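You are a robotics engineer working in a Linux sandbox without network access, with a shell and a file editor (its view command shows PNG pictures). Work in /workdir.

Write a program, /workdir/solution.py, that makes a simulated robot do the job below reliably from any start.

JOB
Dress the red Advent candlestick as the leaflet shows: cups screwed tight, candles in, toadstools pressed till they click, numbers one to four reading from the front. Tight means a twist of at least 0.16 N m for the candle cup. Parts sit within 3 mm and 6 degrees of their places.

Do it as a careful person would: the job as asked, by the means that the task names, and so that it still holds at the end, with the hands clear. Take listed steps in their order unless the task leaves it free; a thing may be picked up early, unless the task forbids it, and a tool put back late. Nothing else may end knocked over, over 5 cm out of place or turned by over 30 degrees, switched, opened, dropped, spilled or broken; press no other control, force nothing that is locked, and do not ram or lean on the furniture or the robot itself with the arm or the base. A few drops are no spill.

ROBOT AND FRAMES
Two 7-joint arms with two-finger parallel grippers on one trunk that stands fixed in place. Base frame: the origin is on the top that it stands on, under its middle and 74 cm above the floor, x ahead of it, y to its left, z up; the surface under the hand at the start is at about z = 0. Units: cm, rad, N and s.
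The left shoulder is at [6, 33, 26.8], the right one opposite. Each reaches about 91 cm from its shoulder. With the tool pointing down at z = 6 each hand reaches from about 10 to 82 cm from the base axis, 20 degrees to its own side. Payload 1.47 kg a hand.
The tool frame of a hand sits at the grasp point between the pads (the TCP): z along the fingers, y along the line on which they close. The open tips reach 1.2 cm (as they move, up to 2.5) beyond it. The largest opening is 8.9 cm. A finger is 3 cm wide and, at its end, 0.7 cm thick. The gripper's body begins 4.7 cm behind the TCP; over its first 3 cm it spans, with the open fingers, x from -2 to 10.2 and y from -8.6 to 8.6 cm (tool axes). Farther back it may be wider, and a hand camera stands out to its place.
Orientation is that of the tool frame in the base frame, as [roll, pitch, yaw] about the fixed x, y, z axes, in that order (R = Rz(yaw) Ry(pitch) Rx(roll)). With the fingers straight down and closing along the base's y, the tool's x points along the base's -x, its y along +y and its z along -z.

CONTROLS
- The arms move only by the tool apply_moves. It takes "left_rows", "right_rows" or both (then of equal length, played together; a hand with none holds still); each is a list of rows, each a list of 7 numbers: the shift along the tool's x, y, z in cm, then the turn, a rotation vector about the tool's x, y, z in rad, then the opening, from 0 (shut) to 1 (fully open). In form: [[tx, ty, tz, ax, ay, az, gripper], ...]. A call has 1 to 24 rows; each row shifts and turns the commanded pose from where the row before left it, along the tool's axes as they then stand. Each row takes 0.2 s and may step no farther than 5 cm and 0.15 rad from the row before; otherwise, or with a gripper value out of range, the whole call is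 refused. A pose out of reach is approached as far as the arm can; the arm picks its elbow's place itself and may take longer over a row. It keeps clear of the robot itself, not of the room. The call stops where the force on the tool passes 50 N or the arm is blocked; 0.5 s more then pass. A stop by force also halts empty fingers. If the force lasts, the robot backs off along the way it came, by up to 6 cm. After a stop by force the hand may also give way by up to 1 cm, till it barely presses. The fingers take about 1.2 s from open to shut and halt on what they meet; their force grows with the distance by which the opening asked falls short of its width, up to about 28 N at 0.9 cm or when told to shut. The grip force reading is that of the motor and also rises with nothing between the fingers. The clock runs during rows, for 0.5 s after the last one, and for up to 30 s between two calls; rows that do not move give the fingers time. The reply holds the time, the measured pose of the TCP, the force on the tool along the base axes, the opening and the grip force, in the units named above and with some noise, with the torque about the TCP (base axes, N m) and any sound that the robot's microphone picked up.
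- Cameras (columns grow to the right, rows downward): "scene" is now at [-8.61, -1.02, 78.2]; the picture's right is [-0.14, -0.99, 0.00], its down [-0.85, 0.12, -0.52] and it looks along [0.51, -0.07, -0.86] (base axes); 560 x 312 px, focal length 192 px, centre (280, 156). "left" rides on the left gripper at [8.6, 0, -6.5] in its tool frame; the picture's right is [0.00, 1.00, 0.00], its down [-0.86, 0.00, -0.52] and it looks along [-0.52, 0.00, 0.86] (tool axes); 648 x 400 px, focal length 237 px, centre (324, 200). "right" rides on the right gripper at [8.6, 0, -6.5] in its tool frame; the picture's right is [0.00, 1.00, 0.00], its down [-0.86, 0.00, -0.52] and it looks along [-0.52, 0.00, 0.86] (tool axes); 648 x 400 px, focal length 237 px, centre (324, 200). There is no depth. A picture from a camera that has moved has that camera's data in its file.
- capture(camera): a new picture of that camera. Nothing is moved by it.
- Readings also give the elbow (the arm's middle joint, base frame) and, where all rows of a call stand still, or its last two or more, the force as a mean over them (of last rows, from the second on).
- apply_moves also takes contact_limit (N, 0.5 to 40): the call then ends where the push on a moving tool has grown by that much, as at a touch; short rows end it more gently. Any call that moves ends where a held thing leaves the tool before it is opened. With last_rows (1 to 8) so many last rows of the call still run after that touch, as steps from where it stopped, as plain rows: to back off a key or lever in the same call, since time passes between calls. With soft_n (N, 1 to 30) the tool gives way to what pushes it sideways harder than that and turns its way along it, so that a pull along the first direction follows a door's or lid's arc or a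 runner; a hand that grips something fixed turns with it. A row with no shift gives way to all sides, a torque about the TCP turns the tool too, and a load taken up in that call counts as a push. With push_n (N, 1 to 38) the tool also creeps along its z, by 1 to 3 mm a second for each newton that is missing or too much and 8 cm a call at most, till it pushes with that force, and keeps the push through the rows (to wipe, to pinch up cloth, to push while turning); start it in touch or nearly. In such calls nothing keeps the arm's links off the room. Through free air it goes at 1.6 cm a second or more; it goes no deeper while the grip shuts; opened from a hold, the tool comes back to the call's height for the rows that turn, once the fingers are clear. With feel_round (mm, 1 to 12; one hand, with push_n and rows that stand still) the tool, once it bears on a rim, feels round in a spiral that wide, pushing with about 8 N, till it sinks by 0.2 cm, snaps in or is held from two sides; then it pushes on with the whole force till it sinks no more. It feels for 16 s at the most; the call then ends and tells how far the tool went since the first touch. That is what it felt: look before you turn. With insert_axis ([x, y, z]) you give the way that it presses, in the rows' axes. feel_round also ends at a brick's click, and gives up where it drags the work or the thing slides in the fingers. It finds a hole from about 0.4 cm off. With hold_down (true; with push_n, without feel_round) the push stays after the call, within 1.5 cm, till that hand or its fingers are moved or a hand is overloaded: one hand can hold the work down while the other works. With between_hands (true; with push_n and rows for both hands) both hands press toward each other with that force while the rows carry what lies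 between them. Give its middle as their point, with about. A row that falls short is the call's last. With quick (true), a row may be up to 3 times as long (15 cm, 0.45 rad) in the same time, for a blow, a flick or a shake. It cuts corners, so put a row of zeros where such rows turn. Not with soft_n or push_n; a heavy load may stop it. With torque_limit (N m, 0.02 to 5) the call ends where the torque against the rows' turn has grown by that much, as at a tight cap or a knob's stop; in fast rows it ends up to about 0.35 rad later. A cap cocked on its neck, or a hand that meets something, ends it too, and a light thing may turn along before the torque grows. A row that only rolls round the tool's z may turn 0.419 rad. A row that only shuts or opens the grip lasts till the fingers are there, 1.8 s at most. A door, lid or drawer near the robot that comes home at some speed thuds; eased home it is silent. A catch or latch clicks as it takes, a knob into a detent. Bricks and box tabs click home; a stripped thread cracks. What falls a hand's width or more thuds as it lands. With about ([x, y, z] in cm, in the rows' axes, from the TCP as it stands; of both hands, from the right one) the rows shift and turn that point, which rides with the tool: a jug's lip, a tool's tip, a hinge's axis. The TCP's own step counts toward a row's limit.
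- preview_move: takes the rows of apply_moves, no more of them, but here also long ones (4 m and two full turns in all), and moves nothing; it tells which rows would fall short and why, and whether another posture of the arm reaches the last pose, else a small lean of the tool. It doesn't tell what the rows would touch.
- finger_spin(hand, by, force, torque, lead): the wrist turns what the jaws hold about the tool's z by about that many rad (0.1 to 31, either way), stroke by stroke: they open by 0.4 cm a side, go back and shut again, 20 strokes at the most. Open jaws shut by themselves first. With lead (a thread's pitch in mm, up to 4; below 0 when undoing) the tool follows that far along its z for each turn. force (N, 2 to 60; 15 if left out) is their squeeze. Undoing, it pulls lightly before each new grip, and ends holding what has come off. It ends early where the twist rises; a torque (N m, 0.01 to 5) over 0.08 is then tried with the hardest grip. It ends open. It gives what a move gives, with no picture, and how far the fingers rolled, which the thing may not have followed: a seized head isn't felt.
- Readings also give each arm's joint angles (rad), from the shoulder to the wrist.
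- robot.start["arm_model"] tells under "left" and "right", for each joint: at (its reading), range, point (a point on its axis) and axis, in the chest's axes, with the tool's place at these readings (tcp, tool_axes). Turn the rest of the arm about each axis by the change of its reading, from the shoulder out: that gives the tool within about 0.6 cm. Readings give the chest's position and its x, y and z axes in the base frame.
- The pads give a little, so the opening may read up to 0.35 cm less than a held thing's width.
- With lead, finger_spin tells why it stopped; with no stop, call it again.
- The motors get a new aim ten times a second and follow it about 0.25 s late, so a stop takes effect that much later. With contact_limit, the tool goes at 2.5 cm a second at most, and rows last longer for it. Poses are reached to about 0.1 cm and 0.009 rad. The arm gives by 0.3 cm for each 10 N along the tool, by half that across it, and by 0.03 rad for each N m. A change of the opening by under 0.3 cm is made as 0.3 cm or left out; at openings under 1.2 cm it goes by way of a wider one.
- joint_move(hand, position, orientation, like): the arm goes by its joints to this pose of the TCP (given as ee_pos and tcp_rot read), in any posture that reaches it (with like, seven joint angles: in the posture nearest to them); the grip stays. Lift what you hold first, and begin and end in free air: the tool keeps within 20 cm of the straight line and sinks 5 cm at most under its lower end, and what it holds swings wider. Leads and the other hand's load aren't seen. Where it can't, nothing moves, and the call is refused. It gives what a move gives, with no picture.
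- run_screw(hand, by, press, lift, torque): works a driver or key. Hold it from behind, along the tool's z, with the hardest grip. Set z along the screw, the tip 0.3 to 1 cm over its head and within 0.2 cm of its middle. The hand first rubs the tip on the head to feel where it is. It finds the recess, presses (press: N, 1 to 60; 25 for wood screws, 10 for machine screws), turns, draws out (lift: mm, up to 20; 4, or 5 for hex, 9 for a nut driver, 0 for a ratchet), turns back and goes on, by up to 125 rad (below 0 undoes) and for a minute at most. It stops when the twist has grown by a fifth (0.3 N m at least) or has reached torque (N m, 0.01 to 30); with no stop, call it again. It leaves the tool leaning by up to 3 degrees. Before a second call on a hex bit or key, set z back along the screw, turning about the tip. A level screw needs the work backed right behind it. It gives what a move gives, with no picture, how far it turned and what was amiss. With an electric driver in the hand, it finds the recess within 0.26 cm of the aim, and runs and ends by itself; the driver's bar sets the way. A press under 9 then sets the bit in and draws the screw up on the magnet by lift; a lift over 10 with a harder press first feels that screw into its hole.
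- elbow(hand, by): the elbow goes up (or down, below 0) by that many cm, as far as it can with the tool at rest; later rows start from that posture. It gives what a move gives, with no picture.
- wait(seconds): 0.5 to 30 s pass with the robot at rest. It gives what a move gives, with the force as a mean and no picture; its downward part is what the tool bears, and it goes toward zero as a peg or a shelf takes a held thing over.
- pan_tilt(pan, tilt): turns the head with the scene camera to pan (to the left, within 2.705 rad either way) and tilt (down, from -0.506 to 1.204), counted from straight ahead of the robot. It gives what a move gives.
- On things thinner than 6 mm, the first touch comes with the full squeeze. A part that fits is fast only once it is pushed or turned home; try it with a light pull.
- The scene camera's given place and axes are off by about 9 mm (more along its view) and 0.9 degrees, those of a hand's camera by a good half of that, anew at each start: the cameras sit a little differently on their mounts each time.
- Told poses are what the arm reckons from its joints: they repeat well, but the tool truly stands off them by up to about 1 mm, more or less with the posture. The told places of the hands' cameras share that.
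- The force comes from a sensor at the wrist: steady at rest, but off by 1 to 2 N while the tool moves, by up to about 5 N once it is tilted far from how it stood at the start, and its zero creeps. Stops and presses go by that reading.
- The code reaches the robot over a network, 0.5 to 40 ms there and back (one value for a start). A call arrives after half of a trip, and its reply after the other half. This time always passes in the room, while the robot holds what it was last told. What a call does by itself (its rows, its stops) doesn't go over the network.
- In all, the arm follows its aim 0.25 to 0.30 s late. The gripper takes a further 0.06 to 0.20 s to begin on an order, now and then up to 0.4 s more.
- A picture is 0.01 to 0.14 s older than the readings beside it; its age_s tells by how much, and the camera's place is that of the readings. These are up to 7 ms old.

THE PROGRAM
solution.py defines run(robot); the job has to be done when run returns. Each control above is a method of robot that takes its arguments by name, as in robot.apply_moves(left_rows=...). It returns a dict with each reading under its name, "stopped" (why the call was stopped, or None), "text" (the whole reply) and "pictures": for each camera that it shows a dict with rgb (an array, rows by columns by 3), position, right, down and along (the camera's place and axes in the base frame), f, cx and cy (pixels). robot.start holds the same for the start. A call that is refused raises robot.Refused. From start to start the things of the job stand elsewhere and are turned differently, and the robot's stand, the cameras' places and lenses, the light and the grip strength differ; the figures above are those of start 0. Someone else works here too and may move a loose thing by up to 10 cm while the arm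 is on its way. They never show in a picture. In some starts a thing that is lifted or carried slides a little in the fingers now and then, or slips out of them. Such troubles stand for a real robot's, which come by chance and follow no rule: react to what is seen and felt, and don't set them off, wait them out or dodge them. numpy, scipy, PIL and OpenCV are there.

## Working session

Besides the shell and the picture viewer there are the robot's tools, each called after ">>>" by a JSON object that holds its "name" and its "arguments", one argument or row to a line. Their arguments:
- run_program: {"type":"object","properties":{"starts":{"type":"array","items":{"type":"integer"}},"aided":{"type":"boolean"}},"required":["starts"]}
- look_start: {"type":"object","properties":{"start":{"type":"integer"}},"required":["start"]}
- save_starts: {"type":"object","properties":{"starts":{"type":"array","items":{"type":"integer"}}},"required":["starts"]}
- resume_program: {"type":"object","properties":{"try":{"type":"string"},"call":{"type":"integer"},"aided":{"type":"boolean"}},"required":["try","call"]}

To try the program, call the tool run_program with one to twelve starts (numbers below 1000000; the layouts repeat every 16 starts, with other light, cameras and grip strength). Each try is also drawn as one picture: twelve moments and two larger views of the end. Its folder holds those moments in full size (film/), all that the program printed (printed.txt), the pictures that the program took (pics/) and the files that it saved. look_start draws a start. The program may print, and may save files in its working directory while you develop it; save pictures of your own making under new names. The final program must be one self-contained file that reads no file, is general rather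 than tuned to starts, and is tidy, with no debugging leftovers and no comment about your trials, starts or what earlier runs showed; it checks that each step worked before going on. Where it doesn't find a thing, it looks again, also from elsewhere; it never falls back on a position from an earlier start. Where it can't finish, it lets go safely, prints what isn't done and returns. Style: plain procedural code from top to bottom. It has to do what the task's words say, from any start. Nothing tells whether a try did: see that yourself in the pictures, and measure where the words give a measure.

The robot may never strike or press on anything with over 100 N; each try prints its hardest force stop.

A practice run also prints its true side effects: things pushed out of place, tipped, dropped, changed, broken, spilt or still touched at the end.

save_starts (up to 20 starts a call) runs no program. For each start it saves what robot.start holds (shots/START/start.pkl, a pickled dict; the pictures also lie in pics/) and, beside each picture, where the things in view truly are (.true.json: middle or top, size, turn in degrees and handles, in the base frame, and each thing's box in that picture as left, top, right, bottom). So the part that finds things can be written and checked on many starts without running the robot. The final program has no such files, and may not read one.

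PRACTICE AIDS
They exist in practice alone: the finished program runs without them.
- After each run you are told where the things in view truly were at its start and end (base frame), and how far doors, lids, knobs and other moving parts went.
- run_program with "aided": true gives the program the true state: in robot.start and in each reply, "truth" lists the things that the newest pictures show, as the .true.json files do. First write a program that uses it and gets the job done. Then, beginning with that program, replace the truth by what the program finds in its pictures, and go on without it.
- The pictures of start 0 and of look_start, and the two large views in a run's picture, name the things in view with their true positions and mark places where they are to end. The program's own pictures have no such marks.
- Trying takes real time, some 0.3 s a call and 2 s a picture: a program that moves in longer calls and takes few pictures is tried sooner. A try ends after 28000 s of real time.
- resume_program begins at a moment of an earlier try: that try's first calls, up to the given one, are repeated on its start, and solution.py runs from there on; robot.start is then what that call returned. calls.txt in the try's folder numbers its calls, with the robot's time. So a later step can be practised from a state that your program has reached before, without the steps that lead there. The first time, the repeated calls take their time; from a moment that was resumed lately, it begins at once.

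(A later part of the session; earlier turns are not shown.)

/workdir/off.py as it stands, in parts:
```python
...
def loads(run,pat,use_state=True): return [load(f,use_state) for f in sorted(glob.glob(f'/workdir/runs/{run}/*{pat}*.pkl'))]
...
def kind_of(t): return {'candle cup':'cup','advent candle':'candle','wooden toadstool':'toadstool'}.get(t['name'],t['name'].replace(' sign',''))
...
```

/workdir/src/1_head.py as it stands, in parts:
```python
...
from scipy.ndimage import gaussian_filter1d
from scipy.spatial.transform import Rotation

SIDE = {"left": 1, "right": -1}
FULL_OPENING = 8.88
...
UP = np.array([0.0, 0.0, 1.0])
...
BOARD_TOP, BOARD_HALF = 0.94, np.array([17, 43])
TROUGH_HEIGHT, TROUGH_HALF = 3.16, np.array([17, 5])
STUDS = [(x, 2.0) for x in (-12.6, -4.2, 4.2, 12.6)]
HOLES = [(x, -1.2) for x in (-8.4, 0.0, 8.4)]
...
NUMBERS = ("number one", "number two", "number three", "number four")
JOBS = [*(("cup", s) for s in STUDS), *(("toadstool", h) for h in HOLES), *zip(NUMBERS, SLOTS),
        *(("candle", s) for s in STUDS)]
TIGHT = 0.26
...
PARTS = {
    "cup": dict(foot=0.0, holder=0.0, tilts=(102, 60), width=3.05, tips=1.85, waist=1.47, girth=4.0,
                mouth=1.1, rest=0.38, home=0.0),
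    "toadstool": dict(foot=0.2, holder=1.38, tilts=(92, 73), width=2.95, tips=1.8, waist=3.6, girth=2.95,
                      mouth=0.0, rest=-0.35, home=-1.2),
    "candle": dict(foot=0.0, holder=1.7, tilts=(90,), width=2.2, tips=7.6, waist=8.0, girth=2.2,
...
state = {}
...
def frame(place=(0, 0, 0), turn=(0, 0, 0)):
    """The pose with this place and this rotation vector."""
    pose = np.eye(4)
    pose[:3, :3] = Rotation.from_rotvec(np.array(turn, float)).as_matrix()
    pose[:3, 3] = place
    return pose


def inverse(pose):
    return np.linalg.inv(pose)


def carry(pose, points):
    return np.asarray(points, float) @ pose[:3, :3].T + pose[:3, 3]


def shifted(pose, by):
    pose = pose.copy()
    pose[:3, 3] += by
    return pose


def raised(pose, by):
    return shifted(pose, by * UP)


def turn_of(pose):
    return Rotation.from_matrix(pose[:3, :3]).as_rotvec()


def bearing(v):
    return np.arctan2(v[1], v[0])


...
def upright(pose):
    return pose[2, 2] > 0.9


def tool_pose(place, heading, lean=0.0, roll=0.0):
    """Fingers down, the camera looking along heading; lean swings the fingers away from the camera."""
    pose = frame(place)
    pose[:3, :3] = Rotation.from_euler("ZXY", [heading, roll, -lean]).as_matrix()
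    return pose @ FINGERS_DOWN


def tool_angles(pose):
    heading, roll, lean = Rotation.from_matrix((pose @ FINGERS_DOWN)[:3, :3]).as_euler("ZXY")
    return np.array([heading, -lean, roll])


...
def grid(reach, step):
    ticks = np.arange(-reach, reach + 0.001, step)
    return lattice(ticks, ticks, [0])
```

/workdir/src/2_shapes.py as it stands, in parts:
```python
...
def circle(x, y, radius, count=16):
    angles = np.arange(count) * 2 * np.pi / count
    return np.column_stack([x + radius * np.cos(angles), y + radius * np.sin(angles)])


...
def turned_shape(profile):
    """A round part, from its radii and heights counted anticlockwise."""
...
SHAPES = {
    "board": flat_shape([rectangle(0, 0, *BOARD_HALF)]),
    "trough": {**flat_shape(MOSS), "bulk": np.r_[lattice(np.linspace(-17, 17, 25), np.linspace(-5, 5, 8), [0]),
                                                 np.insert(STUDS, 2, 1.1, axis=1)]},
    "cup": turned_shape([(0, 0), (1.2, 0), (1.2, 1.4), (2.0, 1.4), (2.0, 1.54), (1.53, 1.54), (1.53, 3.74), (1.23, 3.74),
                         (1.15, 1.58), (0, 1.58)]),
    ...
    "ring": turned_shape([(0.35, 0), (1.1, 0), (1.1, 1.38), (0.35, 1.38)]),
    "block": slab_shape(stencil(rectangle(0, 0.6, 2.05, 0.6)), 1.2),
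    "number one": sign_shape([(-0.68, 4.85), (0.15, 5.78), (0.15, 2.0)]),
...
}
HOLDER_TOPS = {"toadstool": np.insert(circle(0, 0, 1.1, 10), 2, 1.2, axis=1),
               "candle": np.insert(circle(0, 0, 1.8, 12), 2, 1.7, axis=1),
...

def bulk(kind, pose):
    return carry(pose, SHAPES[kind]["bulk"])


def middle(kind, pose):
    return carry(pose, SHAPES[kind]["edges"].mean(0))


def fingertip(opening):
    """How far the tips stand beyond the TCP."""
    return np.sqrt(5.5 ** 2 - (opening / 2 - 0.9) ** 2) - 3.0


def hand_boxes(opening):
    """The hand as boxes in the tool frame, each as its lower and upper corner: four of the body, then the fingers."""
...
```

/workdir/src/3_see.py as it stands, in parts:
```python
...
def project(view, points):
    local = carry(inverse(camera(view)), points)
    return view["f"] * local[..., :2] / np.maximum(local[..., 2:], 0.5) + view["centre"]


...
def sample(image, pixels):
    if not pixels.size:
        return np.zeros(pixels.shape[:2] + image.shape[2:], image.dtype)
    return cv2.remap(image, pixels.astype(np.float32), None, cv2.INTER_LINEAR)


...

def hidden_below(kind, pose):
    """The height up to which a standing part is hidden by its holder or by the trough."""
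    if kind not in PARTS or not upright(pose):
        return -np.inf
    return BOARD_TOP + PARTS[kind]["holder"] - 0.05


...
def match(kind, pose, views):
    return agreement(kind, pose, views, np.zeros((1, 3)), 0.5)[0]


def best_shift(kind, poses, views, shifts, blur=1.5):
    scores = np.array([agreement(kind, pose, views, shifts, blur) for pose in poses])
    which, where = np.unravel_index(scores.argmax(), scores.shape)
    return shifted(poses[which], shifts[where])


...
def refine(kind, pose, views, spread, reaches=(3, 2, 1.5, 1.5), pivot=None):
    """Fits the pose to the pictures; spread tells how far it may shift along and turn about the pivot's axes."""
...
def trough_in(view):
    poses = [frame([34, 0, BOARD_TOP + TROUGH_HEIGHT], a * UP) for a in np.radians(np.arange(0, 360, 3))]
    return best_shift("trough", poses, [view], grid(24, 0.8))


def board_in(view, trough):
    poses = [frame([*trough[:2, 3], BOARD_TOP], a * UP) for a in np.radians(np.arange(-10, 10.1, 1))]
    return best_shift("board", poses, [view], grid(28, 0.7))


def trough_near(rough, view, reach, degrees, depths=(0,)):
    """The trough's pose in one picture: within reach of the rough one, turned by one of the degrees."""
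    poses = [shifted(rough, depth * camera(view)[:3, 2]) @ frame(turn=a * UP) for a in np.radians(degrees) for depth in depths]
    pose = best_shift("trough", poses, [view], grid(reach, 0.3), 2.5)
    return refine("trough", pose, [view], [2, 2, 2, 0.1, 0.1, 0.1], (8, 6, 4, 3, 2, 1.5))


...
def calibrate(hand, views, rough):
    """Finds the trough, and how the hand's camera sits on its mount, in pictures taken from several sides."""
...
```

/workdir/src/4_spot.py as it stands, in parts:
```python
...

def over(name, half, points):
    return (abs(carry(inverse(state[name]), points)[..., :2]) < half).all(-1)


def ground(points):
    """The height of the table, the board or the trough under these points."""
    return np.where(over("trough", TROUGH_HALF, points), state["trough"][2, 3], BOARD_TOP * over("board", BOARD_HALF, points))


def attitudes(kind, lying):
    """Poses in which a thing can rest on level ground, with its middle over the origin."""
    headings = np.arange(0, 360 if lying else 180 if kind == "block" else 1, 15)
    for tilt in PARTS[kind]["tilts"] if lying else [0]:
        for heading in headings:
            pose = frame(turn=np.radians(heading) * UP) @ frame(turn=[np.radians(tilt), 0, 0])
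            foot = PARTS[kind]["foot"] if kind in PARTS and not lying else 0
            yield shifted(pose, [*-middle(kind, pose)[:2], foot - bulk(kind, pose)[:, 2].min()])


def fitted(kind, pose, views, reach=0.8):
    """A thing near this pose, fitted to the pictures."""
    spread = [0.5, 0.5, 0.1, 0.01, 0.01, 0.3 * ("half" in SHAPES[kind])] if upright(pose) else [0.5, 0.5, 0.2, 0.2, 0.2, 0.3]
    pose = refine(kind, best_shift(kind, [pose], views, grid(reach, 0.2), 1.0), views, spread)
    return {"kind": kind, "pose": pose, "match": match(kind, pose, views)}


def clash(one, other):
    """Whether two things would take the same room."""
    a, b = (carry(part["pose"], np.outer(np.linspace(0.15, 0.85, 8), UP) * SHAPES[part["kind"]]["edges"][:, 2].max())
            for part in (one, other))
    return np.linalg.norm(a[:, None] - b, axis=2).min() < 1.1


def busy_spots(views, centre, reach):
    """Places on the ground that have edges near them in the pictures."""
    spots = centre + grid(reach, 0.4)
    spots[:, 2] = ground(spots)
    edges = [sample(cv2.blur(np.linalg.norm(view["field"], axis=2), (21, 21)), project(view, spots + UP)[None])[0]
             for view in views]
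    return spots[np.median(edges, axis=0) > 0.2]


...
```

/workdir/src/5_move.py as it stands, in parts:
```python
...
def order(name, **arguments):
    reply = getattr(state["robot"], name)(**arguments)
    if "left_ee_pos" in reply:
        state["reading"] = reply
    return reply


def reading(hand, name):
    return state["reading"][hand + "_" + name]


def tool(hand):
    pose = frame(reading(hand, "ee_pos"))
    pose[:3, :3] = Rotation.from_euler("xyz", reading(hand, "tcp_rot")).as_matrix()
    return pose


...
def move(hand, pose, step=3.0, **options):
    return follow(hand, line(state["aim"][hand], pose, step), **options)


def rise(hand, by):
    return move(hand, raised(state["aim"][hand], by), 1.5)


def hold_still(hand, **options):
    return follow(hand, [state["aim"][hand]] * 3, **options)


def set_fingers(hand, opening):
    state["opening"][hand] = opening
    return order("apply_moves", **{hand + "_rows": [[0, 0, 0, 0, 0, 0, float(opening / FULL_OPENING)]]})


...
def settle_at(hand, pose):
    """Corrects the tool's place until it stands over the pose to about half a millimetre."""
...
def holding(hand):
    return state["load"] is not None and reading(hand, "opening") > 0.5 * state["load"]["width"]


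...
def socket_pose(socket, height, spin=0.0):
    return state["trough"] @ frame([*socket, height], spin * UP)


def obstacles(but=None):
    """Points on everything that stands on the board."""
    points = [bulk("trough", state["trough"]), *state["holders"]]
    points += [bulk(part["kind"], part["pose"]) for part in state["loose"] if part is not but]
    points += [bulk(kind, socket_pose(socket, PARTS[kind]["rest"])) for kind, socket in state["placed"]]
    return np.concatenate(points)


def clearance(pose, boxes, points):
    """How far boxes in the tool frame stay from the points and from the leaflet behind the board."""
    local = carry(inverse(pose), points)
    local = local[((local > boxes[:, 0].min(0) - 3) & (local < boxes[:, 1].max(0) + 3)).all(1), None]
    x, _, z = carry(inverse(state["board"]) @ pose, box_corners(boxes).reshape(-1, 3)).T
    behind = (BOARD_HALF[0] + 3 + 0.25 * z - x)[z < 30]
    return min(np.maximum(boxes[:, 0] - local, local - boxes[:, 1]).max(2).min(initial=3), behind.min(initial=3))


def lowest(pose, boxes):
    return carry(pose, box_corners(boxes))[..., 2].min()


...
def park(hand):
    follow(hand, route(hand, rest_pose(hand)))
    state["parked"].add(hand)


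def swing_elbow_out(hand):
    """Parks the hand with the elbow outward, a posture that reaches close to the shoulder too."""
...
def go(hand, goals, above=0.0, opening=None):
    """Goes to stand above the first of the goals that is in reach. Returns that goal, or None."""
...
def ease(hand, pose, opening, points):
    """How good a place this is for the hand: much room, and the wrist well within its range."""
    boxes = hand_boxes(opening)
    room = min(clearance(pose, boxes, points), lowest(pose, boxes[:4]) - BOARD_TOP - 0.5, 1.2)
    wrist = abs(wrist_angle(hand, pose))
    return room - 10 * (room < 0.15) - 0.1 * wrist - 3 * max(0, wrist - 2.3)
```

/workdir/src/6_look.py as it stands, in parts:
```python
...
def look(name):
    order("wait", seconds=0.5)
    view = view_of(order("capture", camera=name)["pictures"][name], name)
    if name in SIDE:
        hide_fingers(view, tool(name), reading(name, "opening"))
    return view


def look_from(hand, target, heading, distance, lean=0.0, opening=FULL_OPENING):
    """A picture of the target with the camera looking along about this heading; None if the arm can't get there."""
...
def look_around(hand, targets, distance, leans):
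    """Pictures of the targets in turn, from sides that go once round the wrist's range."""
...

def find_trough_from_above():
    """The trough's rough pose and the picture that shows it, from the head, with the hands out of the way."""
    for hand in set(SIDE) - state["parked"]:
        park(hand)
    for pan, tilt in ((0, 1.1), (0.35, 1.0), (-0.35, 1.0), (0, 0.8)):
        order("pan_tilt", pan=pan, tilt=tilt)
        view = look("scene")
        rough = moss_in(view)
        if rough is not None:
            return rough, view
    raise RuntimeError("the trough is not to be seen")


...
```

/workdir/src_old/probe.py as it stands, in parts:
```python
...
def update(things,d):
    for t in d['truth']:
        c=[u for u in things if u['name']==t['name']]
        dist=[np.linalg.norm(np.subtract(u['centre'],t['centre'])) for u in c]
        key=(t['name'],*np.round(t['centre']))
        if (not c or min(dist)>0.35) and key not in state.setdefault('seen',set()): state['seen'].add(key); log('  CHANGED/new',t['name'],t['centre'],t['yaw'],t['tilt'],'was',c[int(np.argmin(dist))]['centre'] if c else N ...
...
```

```bash
cd /workdir && python - <<'EOF'
s=open('src/1_head.py').read()
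s=s.replace("from scipy.spatial","from scipy.optimize import linear_sum_assignment\nfrom scipy.spatial")
s=s.replace("mouth=0.0, rest=-0.35, home=-1.2","mouth=0.0, rest=-0.55, home=-1.2")
open('src/1_head.py','w').write(s)

s=open('src/2_shapes.py').read()
a=s.index('HOLDER_TOPS = '); b=s.index('def bulk(')
s=s[:a]+'HOLDERS = {"toadstool": "ring", "candle": "collar"}\n\n\n'+s[b:]
s=s.replace('''    "block": slab''','''    "collar": turned_shape([(1.2, 0), (1.8, 0), (1.8, 1.7), (1.2, 1.7)]),
    "block": slab''')
open('src/2_shapes.py','w').write(s)

s=open('src/3_see.py').read()
s=s.replace('''    return BOARD_TOP + PARTS[kind]["holder"] - 0.05''','''    return max(BOARD_TOP + PARTS[kind]["holder"], ground(pose[:3, 3])) - 0.05''')
s=s.replace('''def hidden_below(''','''def over(name, half, points):
    return (abs(carry(inverse(state[name]), points)[..., :2]) < half).all(-1)


def ground(points):
    """The height of the table, the board or the trough under these points."""
    return np.where(over("trough", TROUGH_HALF, points), state["trough"][2, 3], BOARD_TOP * over("board", BOARD_HALF, points))


def hidden_below(''')
open('src/3_see.py','w').write(s)

s=open('src/5_move.py').read()
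a=s.index('def obstacles('); b=s.index('def clearance(')
s=s[:a]+'''def placed_parts():
    return [{"kind": kind, "pose": socket_pose(socket, PARTS[kind]["home"])} for kind, socket in state["placed"]]


def obstacles(but=None):
    """Points on everything that stands on the board."""
    things = [{"kind": "trough", "pose": state["trough"]}, *state["holders"], *state["loose"], *placed_parts()]
    return np.concatenate([bulk(thing["kind"], thing["pose"]) for thing in things if thing is not but])


'''+s[b:]
open('src/5_move.py','w').write(s)

s=open('src/6_look.py').read()
a=s.index('def find_trough_from_above')
s=s[:a]+'''def look_from_above(pan):
    """Finds the trough and the board roughly, from the head, with the hands out of the way."""
    for hand in set(SIDE) - state["parked"]:
        park(hand)
    order("pan_tilt", pan=pan, tilt=1.1)
    view = look("scene")
    state["trough"] = trough_in(view)
    state["board"] = board_in(view, state["trough"])


def find_trough(hand):
    """Measures the trough's pose, and the hand's camera with it. The board's place is corrected alike."""
    for distance, pan in ((24, 0.3), (28, -0.3), (32, 0.0)):
        targets = carry(state["trough"], [[-6, 0, 0], [6, 0, 0], [-6, 0, 0], [6, 0, 0]])
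        views = look_around(hand, targets, distance, (-0.3, 0.0, -0.3, -0.1))
        trough = calibrate(hand, views, state["trough"]) if views else None
        if trough is not None:
            state.update(trough=trough, board=shifted(state["board"], (trough - state["trough"])[:3, 3] * [1, 1, 0]))
            return
        look_from_above(pan)
    raise RuntimeError(f"the {hand} camera does not make out the trough")


def track_trough(view, socket):
    """Brings the trough's pose up to date, most exactly at this socket. Tells whether the picture shows it."""
    for reach, degrees in ((0.6, [0]), (11, range(-30, 31, 3))):
        poses = [state["trough"] @ frame(turn=a * UP) for a in np.radians(degrees)]
        pose = best_shift("trough", poses, [view], grid(reach, 0.3), 2.5)
        pose = refine("trough", pose, [view], [0.5, 0.5, 0.003, 0.0003, 0.0003, 0.03], (5, 3, 2, 1.5), pose @ frame([*socket, 0]))
        if match("trough", pose, [view]) > 0.42:
            state["trough"] = pose
            return True
    return False


def survey(hand, centre, distance=27):
    views = look_around(hand, [centre + 2 * UP] * 4, distance, [-0.15] * 4)
    return {"views": views, "centre": centre}


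def nearer_hand(place):
    return "left" if place[1] > state["board"][1, 3] else "right"


def take_stock():
    """Finds the trough, the board and all the parts on it."""
    look_from_above(0.0)
    surveys = []
    for hand in SIDE:
        find_trough(hand)
        surveys.append(survey(hand, carry(state["board"], [-1, 29 * SIDE[hand], 0])))
    state.update(loose=[], holders=[])
    find_holders(surveys)
    find_parts(surveys)
    state["holders"] += [{"kind": HOLDERS[part["kind"]], "pose": shifted(part["pose"], (BOARD_TOP - part["pose"][2, 3]) * UP)}
                         for part in state["loose"] if part["kind"] in HOLDERS and upright(part["pose"])]


def search(kind, socket, near):
    """A loose part of this kind. If none is known it is looked for, first near this place and then all over."""
    places = [near] + [carry(state["board"], [x, y, 0]) for x in (0, -18) for y in (0, 29, -29)]
    for place in places:
        if kind in [part["kind"] for part in state["loose"]]:
            break
        find_parts([survey(nearer_hand(place), place * [1, 1, 0] + ground(place) * UP)], (kind, socket))
    parts = [part for part in state["loose"] if part["kind"] == kind]
    if not parts:
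        raise RuntimeError(f"no {kind} is to be found")
    return min(parts, key=lambda part: np.linalg.norm((part["pose"] - state["trough"])[:3, 3]) - 100 * upright(part["pose"]))
'''
open('src/6_look.py','w').write(s)

s=open('src/4_spot.py').read()
a=s.index('def over('); b=s.index('def attitudes(')
s=s[:a]+s[b:]
s=s.replace('''"match": match(kind, pose, views)}''','''"match": match(kind, pose, views), "views": views}''')
a=s.index('def busy_spots('); b=s.index('    tiles = ')
s=s[:a]+'''def likely_spots(kind, views, centre):
    """Places on the ground round the centre that have edges near them in the pictures, or red for a toadstool."""
    spots = centre + grid(22, 0.4)
    spots[:, 2] = ground(spots)
    signs = []
    for view in views:
        if kind == "toadstool":
            red = np.float32(view["rgb"][..., 0] > 1.3 * view["rgb"][..., 1:].sum(2) + 10)
            busy = cv2.blur(red, (41, 41)) > 0.03
        else:
            busy = cv2.blur(np.linalg.norm(view["field"], axis=2), (21, 21)) > 0.2
        signs.append(sample(np.float32(busy), project(view, spots + 2 * UP)[None])[0])
    return spots[np.mean(signs, axis=0) > 0.45]


def sightings(kind, lying, views, centre):
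    """The likeliest poses of a kind of thing round the centre."""
    poses, spots, found = list(attitudes(kind, lying)), likely_spots(kind, views, centre), []
'''+s[b:]
s+='''

def best_of(kinds, lying, surveys):
    found = [thing for kind in set(kinds) for survey in surveys if survey["views"] for thing in sightings(kind, lying, **survey)]
    return sorted(found, key=lambda thing: -thing["match"])


def find_holders(surveys):
    """Finds the blocks that the signs stand in and the empty rings of the toadstools."""
    for kind, count, least in (("block", 4, 0.4), ("ring", 3, 0.55)):
        for thing in best_of([kind], False, surveys):
            free = over("board", BOARD_HALF, thing["pose"][:3, 3]) and not over("trough", TROUGH_HALF + 1, thing["pose"][:3, 3])
            if count and free and thing["match"] > least and not any(clash(thing, other) for other in state["holders"]):
                state["holders"].append(thing)
                count -= 1


def missing():
    """The kinds of the parts that are neither in place nor known to lie about."""
    kinds = [job[0] for job in JOBS if job not in state["placed"]]
    for part in state["loose"]:
        kinds.remove(part["kind"])
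    return kinds


def admit(parts, least):
    for part in parts:
        if part["match"] > least and part["kind"] in missing():
            if not any(clash(part, other) for other in state["loose"] + placed_parts()):
                state["loose"].append(part)


def signs_in_blocks(surveys):
    """The missing signs, shared out among the blocks so that they match best in all."""
    blocks = [block for block in state["holders"] if block["kind"] == "block"
              and not any(clash(block, part) for part in state["loose"])]
    numbers, table = [number for number in NUMBERS if number in missing()], []
    for block in blocks:
        views = min(surveys, key=lambda survey: np.linalg.norm(survey["centre"] - block["pose"][:3, 3]))["views"]
        poses = [block["pose"] @ frame(PARTS[NUMBERS[0]]["foot"] * UP, half * UP) for half in (0, np.pi)]
        table.append([max((fitted(number, pose, views, 0) for pose in poses), key=lambda sign: sign["match"])
                      for number in numbers])
    scores = np.reshape([[sign["match"] for sign in row] for row in table], (len(blocks), len(numbers)))
    return [table[row][column] for row, column in zip(*linear_sum_assignment(-scores))]


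def find_parts(surveys, job=None):
    """Adds the missing parts that the surveys show to the loose ones: standing, in the job's socket, or lying."""
    surveys = [survey for survey in surveys if survey["views"]]
    if not surveys:
        return
    admit(signs_in_blocks(surveys), 0.25)
    admit(best_of(set(missing()) - set(NUMBERS), False, surveys), 0.5)
    if job is not None:
        admit([fitted(job[0], socket_pose(job[1], PARTS[job[0]]["rest"]), surveys[0]["views"], 0)], 0.4)
    admit(best_of(missing(), True, surveys), 0.3)
'''
s=s.replace(' for survey in surveys if survey["views"] for thing',' for survey in surveys for thing')
open('src/4_spot.py','w').write(s)
EOF
cat > src/7_work.py <<'EOF'


# ---------------------------------------------------------------- setting the trough squarely on the board

def support(trough):
    """How far within the board's edges the studs and holes lie."""
    points = carry(inverse(state["board"]) @ trough, np.insert(STUDS + HOLES, 2, 0, axis=1))
    return (BOARD_HALF - abs(points[:, :2])).min()


def pulled(trough, stud, way):
    """The trough after a short pull at a stud; it swings a little as it goes."""
    grip = carry(trough, [*stud, 0])
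    arm = grip - trough[:3, 3]
    return frame(grip + way, np.cross(arm, way)[2] / (12.5 ** 2 + arm @ arm) * UP) @ frame(-grip) @ trough


def best_pull():
    """The stud and the way by which the trough gets onto the board soonest, past everything else."""
    points = np.concatenate([bulk(thing["kind"], thing["pose"]) for thing in state["loose"] + state["holders"]])
    pulls = []
    for stud in STUDS:
        for step in np.insert(circle(0, 0, 0.5, 24), 2, 0, axis=1):
            trough, least = state["trough"], 3.0
            for count in range(1, 37):
                trough = pulled(trough, stud, step)
                least = min(least, (abs(carry(inverse(trough), points)[:, :2]) - TROUGH_HALF).max(1).min())
                if least < 0.8:
                    break
                if support(trough) > 2.2:
                    swing = np.linalg.norm(turn_of(inverse(state["trough"]) @ trough))
                    pulls.append((0.5 * count + 20 * swing - 2 * least, stud, step * count))
                    break
    return min(pulls, key=lambda pull: pull[0])[1:] if pulls else (None, None)


def pull_trough_onto_board():
    """A trough that hangs over the board's edge would tip when it is pressed on. Tells whether it was moved."""
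    for pulls in range(7):
        stud, way = best_pull() if support(state["trough"]) < 1.4 else (None, None)
        if stud is None:
            break
        place = socket_pose(stud, fingertip(0.6) + 0.25)[:3, 3]
        way = way * min(1, 4.5 / np.linalg.norm(way))
        hand, points = nearer_hand(place), obstacles()
        goals = [tool_pose(place, heading) for heading in np.radians(np.arange(0, 360, 15))]
        goals.sort(key=lambda goal: -min(ease(hand, shifted(goal, by + UP), 3, points) for by in (0 * way, way)))
        goal = go(hand, goals, 4, 3)
        if goal is None:
            break
        if not move(hand, goal, 0.3, contact_limit=5)["stopped"]:
            set_fingers(hand, 0)
            move(hand, shifted(state["aim"][hand], way), 0.4, contact_limit=25)
            for _ in range(10):
                state["trough"] = pulled(state["trough"], stud, (tool(hand) - goal)[:3, 3] * [0.1, 0.1, 0])
        set_fingers(hand, 3)
        rise(hand, 5)
        view = look_from(hand, state["trough"][:3, 3], tool_angles(goal)[0], 24, -0.2)
        if view is not None:
            state["trough"] = trough_near(state["trough"], view, 3, range(-10, 11, 2))
    return pulls > 0


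# ---------------------------------------------------------------- picking a part up

def grasps(part):
    """The poses in which the tool can take a part, and the width that the fingers then meet."""
    spec, pose = PARTS[part["kind"]], part["pose"]
    if upright(pose):
        place = carry(pose, (spec["tips"] + fingertip(spec["width"])) * UP)
        headings = bearing(pose[:3, 0]) + np.radians(np.arange(0, 360, 180 if part["kind"] in NUMBERS else 15))
        return [tool_pose(place, heading) for heading in headings], spec["width"]
    waist, poses = carry(pose, spec["waist"] * UP), []
    for lean in np.radians([-45, -55, -35, -25, -15, 15, 25]):
        grasp = tool_pose(waist, bearing(-lean * pose[:3, 2]), lean) @ frame((0.8 - fingertip(spec["girth"])) * UP)
        poses.append(raised(grasp, max(0, ground(waist) + 0.2 - lowest(grasp, hand_boxes(spec["girth"])[4:]))))
    return poses, spec["girth"]


def placings(hand, socket, load, points):
    """The poses of the tool that set its load in the socket, each with its ease, the easiest first."""
    spins = np.radians(np.arange(0, 1 if load["kind"] in NUMBERS else 360, 15))
    poses = [socket_pose(socket, PARTS[load["kind"]]["rest"], spin) @ inverse(load["pose"]) for spin in spins]
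    return sorted(((ease(hand, pose, load["width"] + 1.4, points), pose) for pose in poses), key=lambda pair: -pair[0])


def best_grasps(hand, part, socket):
    """The grasps that leave room for the hand both here and at the socket, the best first."""
    (poses, width), points = grasps(part), obstacles(part)
    scores = [ease(hand, pose, width + 2, points) for pose in poses]
    if part["kind"] in NUMBERS or not upright(part["pose"]):
        for index, pose in enumerate(poses):
            load = {"kind": part["kind"], "pose": inverse(pose) @ part["pose"], "width": width}
            scores[index] += placings(hand, socket, load, points)[0][0] - 2 * load["pose"][2, 2]
    return [poses[index] for index in np.argsort(scores)[::-1] if scores[index] > max(scores) - 6], width


def forget(part):
    state["loose"] = [other for other in state["loose"] if other is not part]


def pick(hand, part, socket):
    """Takes the part and lifts it, if it still is where it was seen."""
    kind = part["kind"]
    goals, width = best_grasps(hand, part, socket)
    goal = go(hand, goals, 5, width + 3)
    if goal is None:
        return False
    forget(part)
    view = look(hand)
    now = fitted(kind, part["pose"], [view], 0.2)
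    if now["match"] < 0.3 or np.linalg.norm(middle(kind, now["pose"]) - middle(kind, part["pose"])) > 0.5:
        return False
    now = fitted(kind, part["pose"], part["views"] + [view], 0)
    goal = min(grasps(now)[0], key=lambda pose: np.linalg.norm(turn_of(inverse(goal) @ pose)))
    set_fingers(hand, width + 2)
    settle_at(hand, raised(goal, 3.5))
    if not move(hand, goal, 0.3, contact_limit=4)["stopped"] and settle_at(hand, goal):
        pose = inverse(tool(hand)) @ now["pose"]
        set_fingers(hand, 0)
        hold_still(hand)
        if abs(reading(hand, "opening") - width + 0.1) < 0.4:
            pose[1, 3] = 0
            state["load"] = {"kind": kind, "pose": pose, "width": width, "origin": now["pose"]}
            move(hand, raised(state["aim"][hand], 3), 0.5)
            return holding(hand)
    let_go(hand, width + 2)
    return False


def let_go(hand, opening):
    set_fingers(hand, opening)
    state["load"] = None
    move(hand, raised(state["aim"][hand], 5), 0.7)


def put_back(hand):
    """Sets the load down where it was taken from."""
    load = state["load"]
    goal = go(hand, [load["origin"] @ inverse(load["pose"])], 4)
    move(hand, raised(state["aim"][hand], -4.5 if goal is not None else -40), 0.3, contact_limit=3)
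    let_go(hand, load["width"] + 2)


# ---------------------------------------------------------------- setting a part in its socket

def track_load(hand, view):
    """Sees how a cup or a toadstool has slid or swung between the fingers."""
    load, here = state["load"], tool(hand)
    pose, leaning = here @ load["pose"], load["pose"][2, 2] > -0.98
    pivot = here @ frame([0, 0, fingertip(load["width"]) - 0.8])
    swings = np.radians(np.arange(-24, 25, 4) if leaning else [0])
    poses = [pivot @ frame(turn=[0, swing, 0]) @ inverse(pivot) @ pose for swing in swings]
    pose = best_shift(load["kind"], poses, [view], np.outer(np.arange(-2.2, 0.31, 0.1), UP))
    spread = [0.15, 0.03, 0.15, 0.01, 0.15, 0.01] if leaning else [0.01, 0.03, 0.3, 0.003, 0.005, 0]
    pose = refine(load["kind"], pose, [view], spread, (4, 3, 2, 1.5), pivot)
    if match(load["kind"], pose, [view]) > 0.3:
        load["pose"] = inverse(here) @ pose


def load_in_trough(hand):
    return inverse(state["trough"]) @ tool(hand) @ state["load"]["pose"]


def seating(hand, socket, height):
    """The pose of the tool, turned about as it is now, that holds its load at this height over the socket."""
    spin = 0 if state["load"]["kind"] in NUMBERS else bearing(load_in_trough(hand)[:3, 0])
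    return socket_pose(socket, height, spin) @ inverse(state["load"]["pose"])


def lower(hand, socket, force):
    """Lowers the load over this point of the trough until it bears. Returns the height of its lower end."""
    spec = PARTS[state["load"]["kind"]]
    settle_at(hand, seating(hand, socket, spec["mouth"] + state["load"].get("leeway", 2.2)))
    move(hand, seating(hand, socket, spec["rest"] - 0.5), 0.17, contact_limit=force)
    return load_in_trough(hand)[2, 3]


def gauge_load(hand, socket):
    """Touches down beside the mouth of the socket, to feel how far the load has slid."""
    load = state["load"]
    slid = lower(hand, np.add(socket, [0, -0.85]), 1.5) - PARTS[load["kind"]]["mouth"]
    if holding(hand):
        load.update(pose=load["pose"] @ frame(-slid * UP), leeway=0.7)
        rise(hand, 0.7)


def insert(hand, socket):
    """Carries the load to the socket and sets it in. Tells whether it went in; the fingers stay shut."""
    load = state["load"]
    kind, spec = load["kind"], PARTS[load["kind"]]
    for attempt in range(4):
        goals = [pose for _, pose in placings(hand, socket, load, obstacles())]
        if go(hand, goals[2 * attempt % len(goals):], spec["mouth"] - spec["rest"] + 2.6 + attempt) is None:
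            return False
        view = look(hand)
        if not holding(hand):
            return False
        if not track_trough(view, socket):
            continue
        if kind in ("cup", "toadstool"):
            track_load(hand, view)
            load["leeway"] = 0.9
        if attempt:
            gauge_load(hand, socket)
        height = lower(hand, socket, 7 if kind == "toadstool" else 3)
        if attempt and holding(hand) and height > spec["mouth"] - 0.35:
            axis = -inverse(tool(hand))[:3, :3] @ state["trough"][:3, 2]
            hold_still(hand, push_n=9, feel_round=4, insert_axis=axis.tolist())
            height = load_in_trough(hand)[2, 3]
        if not holding(hand) or height < spec["mouth"] - 0.35:
            return holding(hand)
        rise(hand, 3)
    return False


def sits(hand, kind, socket, height):
    """Whether a look from where the hand is shows the part standing in its socket at about this height."""
    view = look(hand)
    track_trough(view, socket)
    return fitted(kind, socket_pose(socket, height), [view], 0)["match"] > 0.3


# ---------------------------------------------------------------- making a part fast

def stand_over(hand, place, opening, turns):
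    """Goes to stand 3 cm over a place, fingers down, with room to turn by these angles. Returns the pose there."""
    points = obstacles()
    headings = sorted(np.radians(np.arange(0, 360, 15)),
                      key=lambda a: -min(ease(hand, tool_pose(place, a + turn), opening, points) for turn in turns))
    goal = go(hand, [tool_pose(place, heading) for heading in headings], 3, opening)
    if goal is None:
        raise RuntimeError("a socket is out of reach")
    settle_at(hand, raised(goal, 3))
    return goal


def screw_tight(hand, socket):
    spec = PARTS["cup"]
    place = socket_pose(socket, spec["rest"] + spec["tips"] + fingertip(spec["width"]))[:3, 3]
    goal = stand_over(hand, place, spec["width"] + 1.6, np.linspace(-2.4, 0, 9))
    if move(hand, goal, 0.3, contact_limit=4)["stopped"]:
        rise(hand, 4)
        return False
    settle_at(hand, goal)
    set_fingers(hand, 0)
    hold_still(hand, push_n=8)
    for _ in range(3):
        reply = order("finger_spin", hand=hand, by=31, force=20, torque=TIGHT, lead=1.0)
        tight = "rose to the torque" in reply["text"]
        if tight:
            break
    state["aim"][hand] = tool(hand)
    let_go(hand, spec["width"] + 2)
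    return tight


def press_home(hand, socket):
    """Presses on the toadstool's cap with the shut fingers, harder and harder until it clicks."""
    top = SHAPES["toadstool"]["skin"][:, 2].max() + fingertip(0)
    home = socket_pose(socket, PARTS["toadstool"]["home"] + top)[:3, 3]
    goal = stand_over(hand, home + UP, 0, [0])
    move(hand, raised(goal, -1.2), 0.17, contact_limit=3)
    for force in (5, 8, 11, 14, 17, 20, 23, 26, 29, 32, 35, 38, 38):
        back = inverse(tool(hand))[:3, :3] @ ((home - tool(hand)[:3, 3]) * [1, 1, 0])
        reply = order("apply_moves", push_n=force, **{hand + "_rows": [[*back.tolist(), 0, 0, 0, 0]] + [[0] * 7] * 3})
        clicked = "snap" in reply["text"] or "click" in reply["text"]
        if clicked:
            break
    state["aim"][hand] = tool(hand)
    move(hand, raised(goal, 3), 0.5)
    return clicked


# ---------------------------------------------------------------- the job

def fit_part(kind, socket):
    near = state["trough"][:3, 3]
    for attempt in range(7):
        part = search(kind, socket, near)
        hand, near = nearer_hand(part["pose"][:3, 3]), middle(kind, part["pose"])
        if not pick(hand, part, socket):
            state["load"] = None
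            forget(part)
            find_parts([survey(hand, near * [1, 1, 0] + ground(near) * UP)])
            continue
        inserted, near = insert(hand, socket), tool(hand)[:3, 3]
        if holding(hand) and not inserted:
            put_back(hand)
            near = middle(kind, part["pose"])
            continue
        let_go(hand, state["load"]["width"] + 1.4)
        if not inserted or not sits(hand, kind, socket, PARTS[kind]["rest"]):
            continue
        finish = {"cup": screw_tight, "toadstool": press_home}.get(kind)
        if finish is None or finish(hand, socket) or finish(hand, socket):
            state["placed"].append((kind, socket))
            return
        break
    raise RuntimeError(f"the {kind} does not go home")


def begin(robot):
    state.update(robot=robot, reading=robot.start, mount={name: np.eye(4) for name in (*SIDE, "scene")}, parked=set(),
                 load=None, loose=[], holders=[], placed=[], board=frame([100, 0, 0]), trough=frame([0, 0, -50]))
    state.update(aim={hand: tool(hand) for hand in SIDE}, opening={hand: FULL_OPENING for hand in SIDE})
    for hand in SIDE:
        swing_elbow_out(hand)


def run(robot):
    begin(robot)
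    try:
        take_stock()
        if pull_trough_onto_board():
            take_stock()
        for kind, socket in JOBS:
            fit_part(kind, socket)
    except RuntimeError as trouble:
        print("Stopped:", trouble)
    for hand in set(SIDE) - state["parked"]:
        park(hand)
    undone = [kind for kind, socket in JOBS if (kind, socket) not in state["placed"]]
    print("Not done: " + ", ".join(undone) if undone else "The candlestick is dressed.")
EOF
cat > t7.py <<'EOF'
from off import *
for run in sys.argv[1:]:
    S=[]
    for h in SIDE:
        vs=loads(run,'survey_'+h); S.append({'views':vs,'centre':carry(state['board'],[-1,29*SIDE[h],0])})
    truth={}
    for s in S:
      for v in s['views']:
        for t in v['truth']: truth[(t['name'],tuple(t['centre']))]=t
    truth=list(truth.values())
    state.update(loose=[],holders=[],placed=[]); t0=time.time()
    find_holders(S); find_parts(S); s=''
    for p in state['loose']:
        m=middle(p['kind'],p['pose']); t=min(truth,key=lambda t:np.linalg.norm(m[:2]-t['centre'][:2])); d=np.linalg.norm(m[:2]-t['centre'][:2])
        s+=f" {p['kind'][-3:]}{p['match']:.2f}{'' if kind_of(t)==p['kind'] else '!!'}{'L' if t['tilt']>30 else ''}@{d:.1f}"
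    print(run,f'{time.time()-t0:.0f}s',[(h['kind'],round(h['match'],2)) for h in state['holders'] if h['kind']=='ring'],len(state['holders']),missing(),s)
    t0=time.time(); print('  support',support(state['trough']),best_pull() if support(state['trough'])<1.4 else '',time.time()-t0)
EOF
python t7.py 010_start16 010_start17 010_start20 010_start25 010_start27 010_start31
```

```text
010_start16 17s [('ring', np.float64(0.78))] 5 []  two0.32@0.0 ree0.34@0.0 our0.43@0.1 one0.51@0.1 dle0.82@0.0 cup0.81@0.1 cup0.80@0.1 cup0.76@0.1 cup0.74@0.0 dle0.72@0.1 dle0.69@0.1 dle0.65@0.0 ool0.63@0.1 ool0.59@0.1 ool0.59L@0.2
  support 3.191573864714343  0.00012063980102539062
010_start17 15s [('ring', np.float64(0.69))] 5 []  two0.39@0.0 ree0.39@0.0 our0.36@0.1 one0.46@0.1 cup0.83@0.0 cup0.80@0.1 dle0.78@0.1 cup0.77@0.0 dle0.75@0.0 cup0.72@0.1 dle0.71@0.0 dle0.70@0.1 ool0.69@0.1 ool0.65@0.0 ool0.52L@0.2
  support 5.599872670050241  0.00018596649169921875
010_start20 17s [('ring', np.float64(0.73))] 5 []  ree0.37@0.0 two0.40@0.1 our0.38@0.1 one0.52@0.1 cup0.83@0.0 cup0.79@0.1 cup0.78@0.1 dle0.72@0.1 dle0.72@0.1 cup0.69@0.1 ool0.68@0.0 dle0.67@0.0 dle0.67@0.2 ool0.65@0.0 ool0.37L@0.2
  support -2.345478083556415 ((12.6, 2.0), array([4.83, 1.29, 0.  ])) 0.37065887451171875
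010_start25 14s [('ring', np.float64(0.77))] 5 []  our0.40@0.1 ree0.40@0.2 two0.43@0.1 one0.50@0.2 cup0.80@0.1 cup0.77@0.0 cup0.75@0.0 dle0.74@0.1 dle0.71@0.1 ool0.70@0.1 dle0.69@0.0 ool0.69@0.1 dle0.68@0.0 cup0.64@0.0 ool0.65L@0.2
  support -4.633540341304226 ((4.2, 2.0), array([7., 0., 0.])) 0.41755199432373047
010_start27 17s [('ring', np.float64(0.71))] 5 []  ree0.37@0.1 our0.39@0.1 two0.38@0.1 one0.49@0.1 cup0.84@0.2 cup0.83@0.2 cup0.79@0.2 dle0.77@0.2 ool0.69@0.0 cup0.68@0.2 dle0.66@0.2 dle0.65@0.1 dle0.64@0.1 ool0.60@0.1 ool0.40L@0.2
  support -6.732955305174276 ((4.2, 2.0), array([9.18, 2.46, 0.  ])) 0.42335033416748047
010_start31 11s [] 4 []  ree0.41@0.1 our0.44@0.1 two0.44@0.0 one0.53@0.1 cup0.83@0.1 cup0.79@0.0 cup0.79@0.1 dle0.78@0.1 ool0.73@0.1 dle0.72@0.1 ool0.70@0.1 cup0.70@0.1 dle0.69@0.0 dle0.67@0.0 ool0.67@0.1
  support -9.59849794092441 ((4.2, 2.0), array([10.5,  0. ,  0. ])) 0.43495988845825195
```

```bash
cd /workdir && rm -rf .git && cat > src/dev.py <<'EOF'


import time, pickle, sys, traceback
np.set_printoptions(precision=2, suppress=True, linewidth=220)
def log(*a):
    with open("log.txt","a") as f: print(f"[{state['reading']['time_s']:.0f} #{state.get('calls',0)}]",*a,file=f)
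def extra(d):
    return ' / '.join(l for l in d['text'].split('\n') if not l.startswith(('chest','head pan','left_','right_','time_s')) and 'joints allow' not in l).replace('the force on the tool changed by as much as was asked','CONTACT').split('; the commanded pose')[0]
def slim(v):
    if isinstance(v,list): return [slim(x) for x in v]
    if isinstance(v,dict): return {a:slim(b) for a,b in v.items() if a!='views'}
    return v
_order=order
def order(name,**k):
    d=_order(name,**k); state['calls']=state.get('calls',0)+1
    if name=='capture':
        h=k['camera']; n=state['shots']=state.get('shots',0)+1; who=[f.name for f in traceback.extract_stack()[:-1] if f.name not in('look','look_from','<listcomp>','look_around','wrapped')][-1]
        pickle.dump({'pic':d['pictures'][h],'hand':h,'tool':tool(h) if h!='scene' else None,'opening':reading(h,'opening') if h!='scene' else None,'truth':d.get('truth'),'state':{a:slim(state.get(a)) for a in ('mount','board','trough','loose','load','placed','holders')}},open(f'{n:03d}_{who}_{h}.pkl','wb'))
        state['shot']=n
    elif name=='preview_move':
        if 'fall short' in d['text']: log('      preview',d['text'][:150])
    elif name not in ('wait','pan_tilt'):
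        h=k.get('hand') or ('left' if 'left_rows' in k else 'right'); o={a:b for a,b in k.items() if 'rows' not in a and a not in('hand','position','orientation','like','insert_axis')}
        F=np.array(reading(h,'contact_force'))
        if extra(d) or name!='apply_moves' or 'push_n' in o or np.linalg.norm(F)>6: log('      ',name[:6],h[0],o,np.array(reading(h,'ee_pos')),'F',F,'op',reading(h,'opening'),'q7',reading(h,'joint angles')[6],extra(d)[:230])
    if d.get('truth'): state['truth']=d['truth']
    return d
def true_near(p):
    T=[t for t in state.get('truth') or [] if 'trough' not in t['name']]
    if not T: return ''
    t=min(T,key=lambda t:np.linalg.norm(p-t['centre'])); return f"T:{t['name'][-10:]} d={t['centre']-p} tilt={t['tilt']} yaw={t['yaw']}"
def centre_of(kind,pose): return carry(pose,UP*{'cup':1.87,'toadstool':2.52,'candle':5.97}.get(kind,3.05))
def tilt_of(pose): return round(float(np.degrees(np.arccos(min(1,pose[2,2])))),1)
def wrap(name,before=None,after=None):
    f=globals()[name]
    def wrapped(*a,**k):
        if before: log(name,*before(*a,**k))
        r=f(*a,**k)
        if after: log('  ',name,'->',*after(r,*a,**k))
        return r
    globals()[name]=wrapped
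def show(p): return f"{p['kind']} m={p['match']:.2f} {p['pose'][:3,3]} tilt={tilt_of(p['pose'])} "+true_near(centre_of(p['kind'],p['pose']))
wrap('fit_part',lambda k,s:('=====',k,s))
wrap('find_trough',None,lambda r,h:(h,state['trough'][:3,3],np.degrees([bearing(state['trough'][:3,0]),*state['trough'][2,:2]]),'support %.1f'%support(state['trough']),state['mount'][h][:3,3]))
wrap('find_parts',None,lambda r,*a:('missing',missing(),' '.join(f"{p['kind'][-3:]}{'' if upright(p['pose']) else 'L'}{p['match']:.2f}" for p in state['loose'])))
wrap('best_pull',None,lambda r:(r,'support %.1f'%support(state['trough'])))
wrap('pick',None,lambda r,h,p,s:(r,h,'op',reading(h,'opening'),'angles',np.degrees(tool_angles(tool(h))).round(),state['load'] and state['load']['pose'][:3,3]))
wrap('track_trough',None,lambda r,v,s:(r,'shot',state['shot'],'m=%.2f'%match('trough',state['trough'],[v]),socket_pose(s,0)[:3,3],'%.1f'%np.degrees(bearing(state['trough'][:3,0]))))
wrap('track_load',None,lambda r,h,v:(state['load']['pose'][:3,3],show({'kind':state['load']['kind'],'pose':tool(h)@state['load']['pose'],'match':match(state['load']['kind'],tool(h)@state['load']['pose'],[v])})))
wrap('lower',None,lambda r,h,s,f:('%.2f'%r,'off',load_in_trough(h)[:2,3]-s,'F',reading(h,'contact_force'),np.degrees(tool_angles(tool(h))).round()))
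for n in ('insert','sits','screw_tight','press_home','put_back','swing_elbow_out'): wrap(n,None,lambda r,*a:(r,))
_fitted=fitted
def fitted(*a,**k):
    r=_fitted(*a,**k); who=traceback.extract_stack()[-2].name
    if who in ('pick','sits'): log('     fitted',who,'shot',state['shot'],show(r),'moved',(r['pose']-a[1])[:3,3])
    return r
_run=run
def run(robot):
    try: _run(robot)
    except Exception: log(traceback.format_exc()); raise
    log('END')
EOF
cat > mk.sh <<'EOF'
#!/bin/sh
cd /workdir; cat src/[1-9]_*.py "$@" > solution.py; python -m pyflakes solution.py 2>/dev/null | head; python -c "import ast;ast.parse(open('solution.py').read())"; wc -l solution.py
EOF
chmod +x mk.sh; ./mk.sh src/dev.py; df -h /workdir | tail -1
```

```text
1273 solution.py
/dev/vda        252G  2.7G   79G   4% /
```

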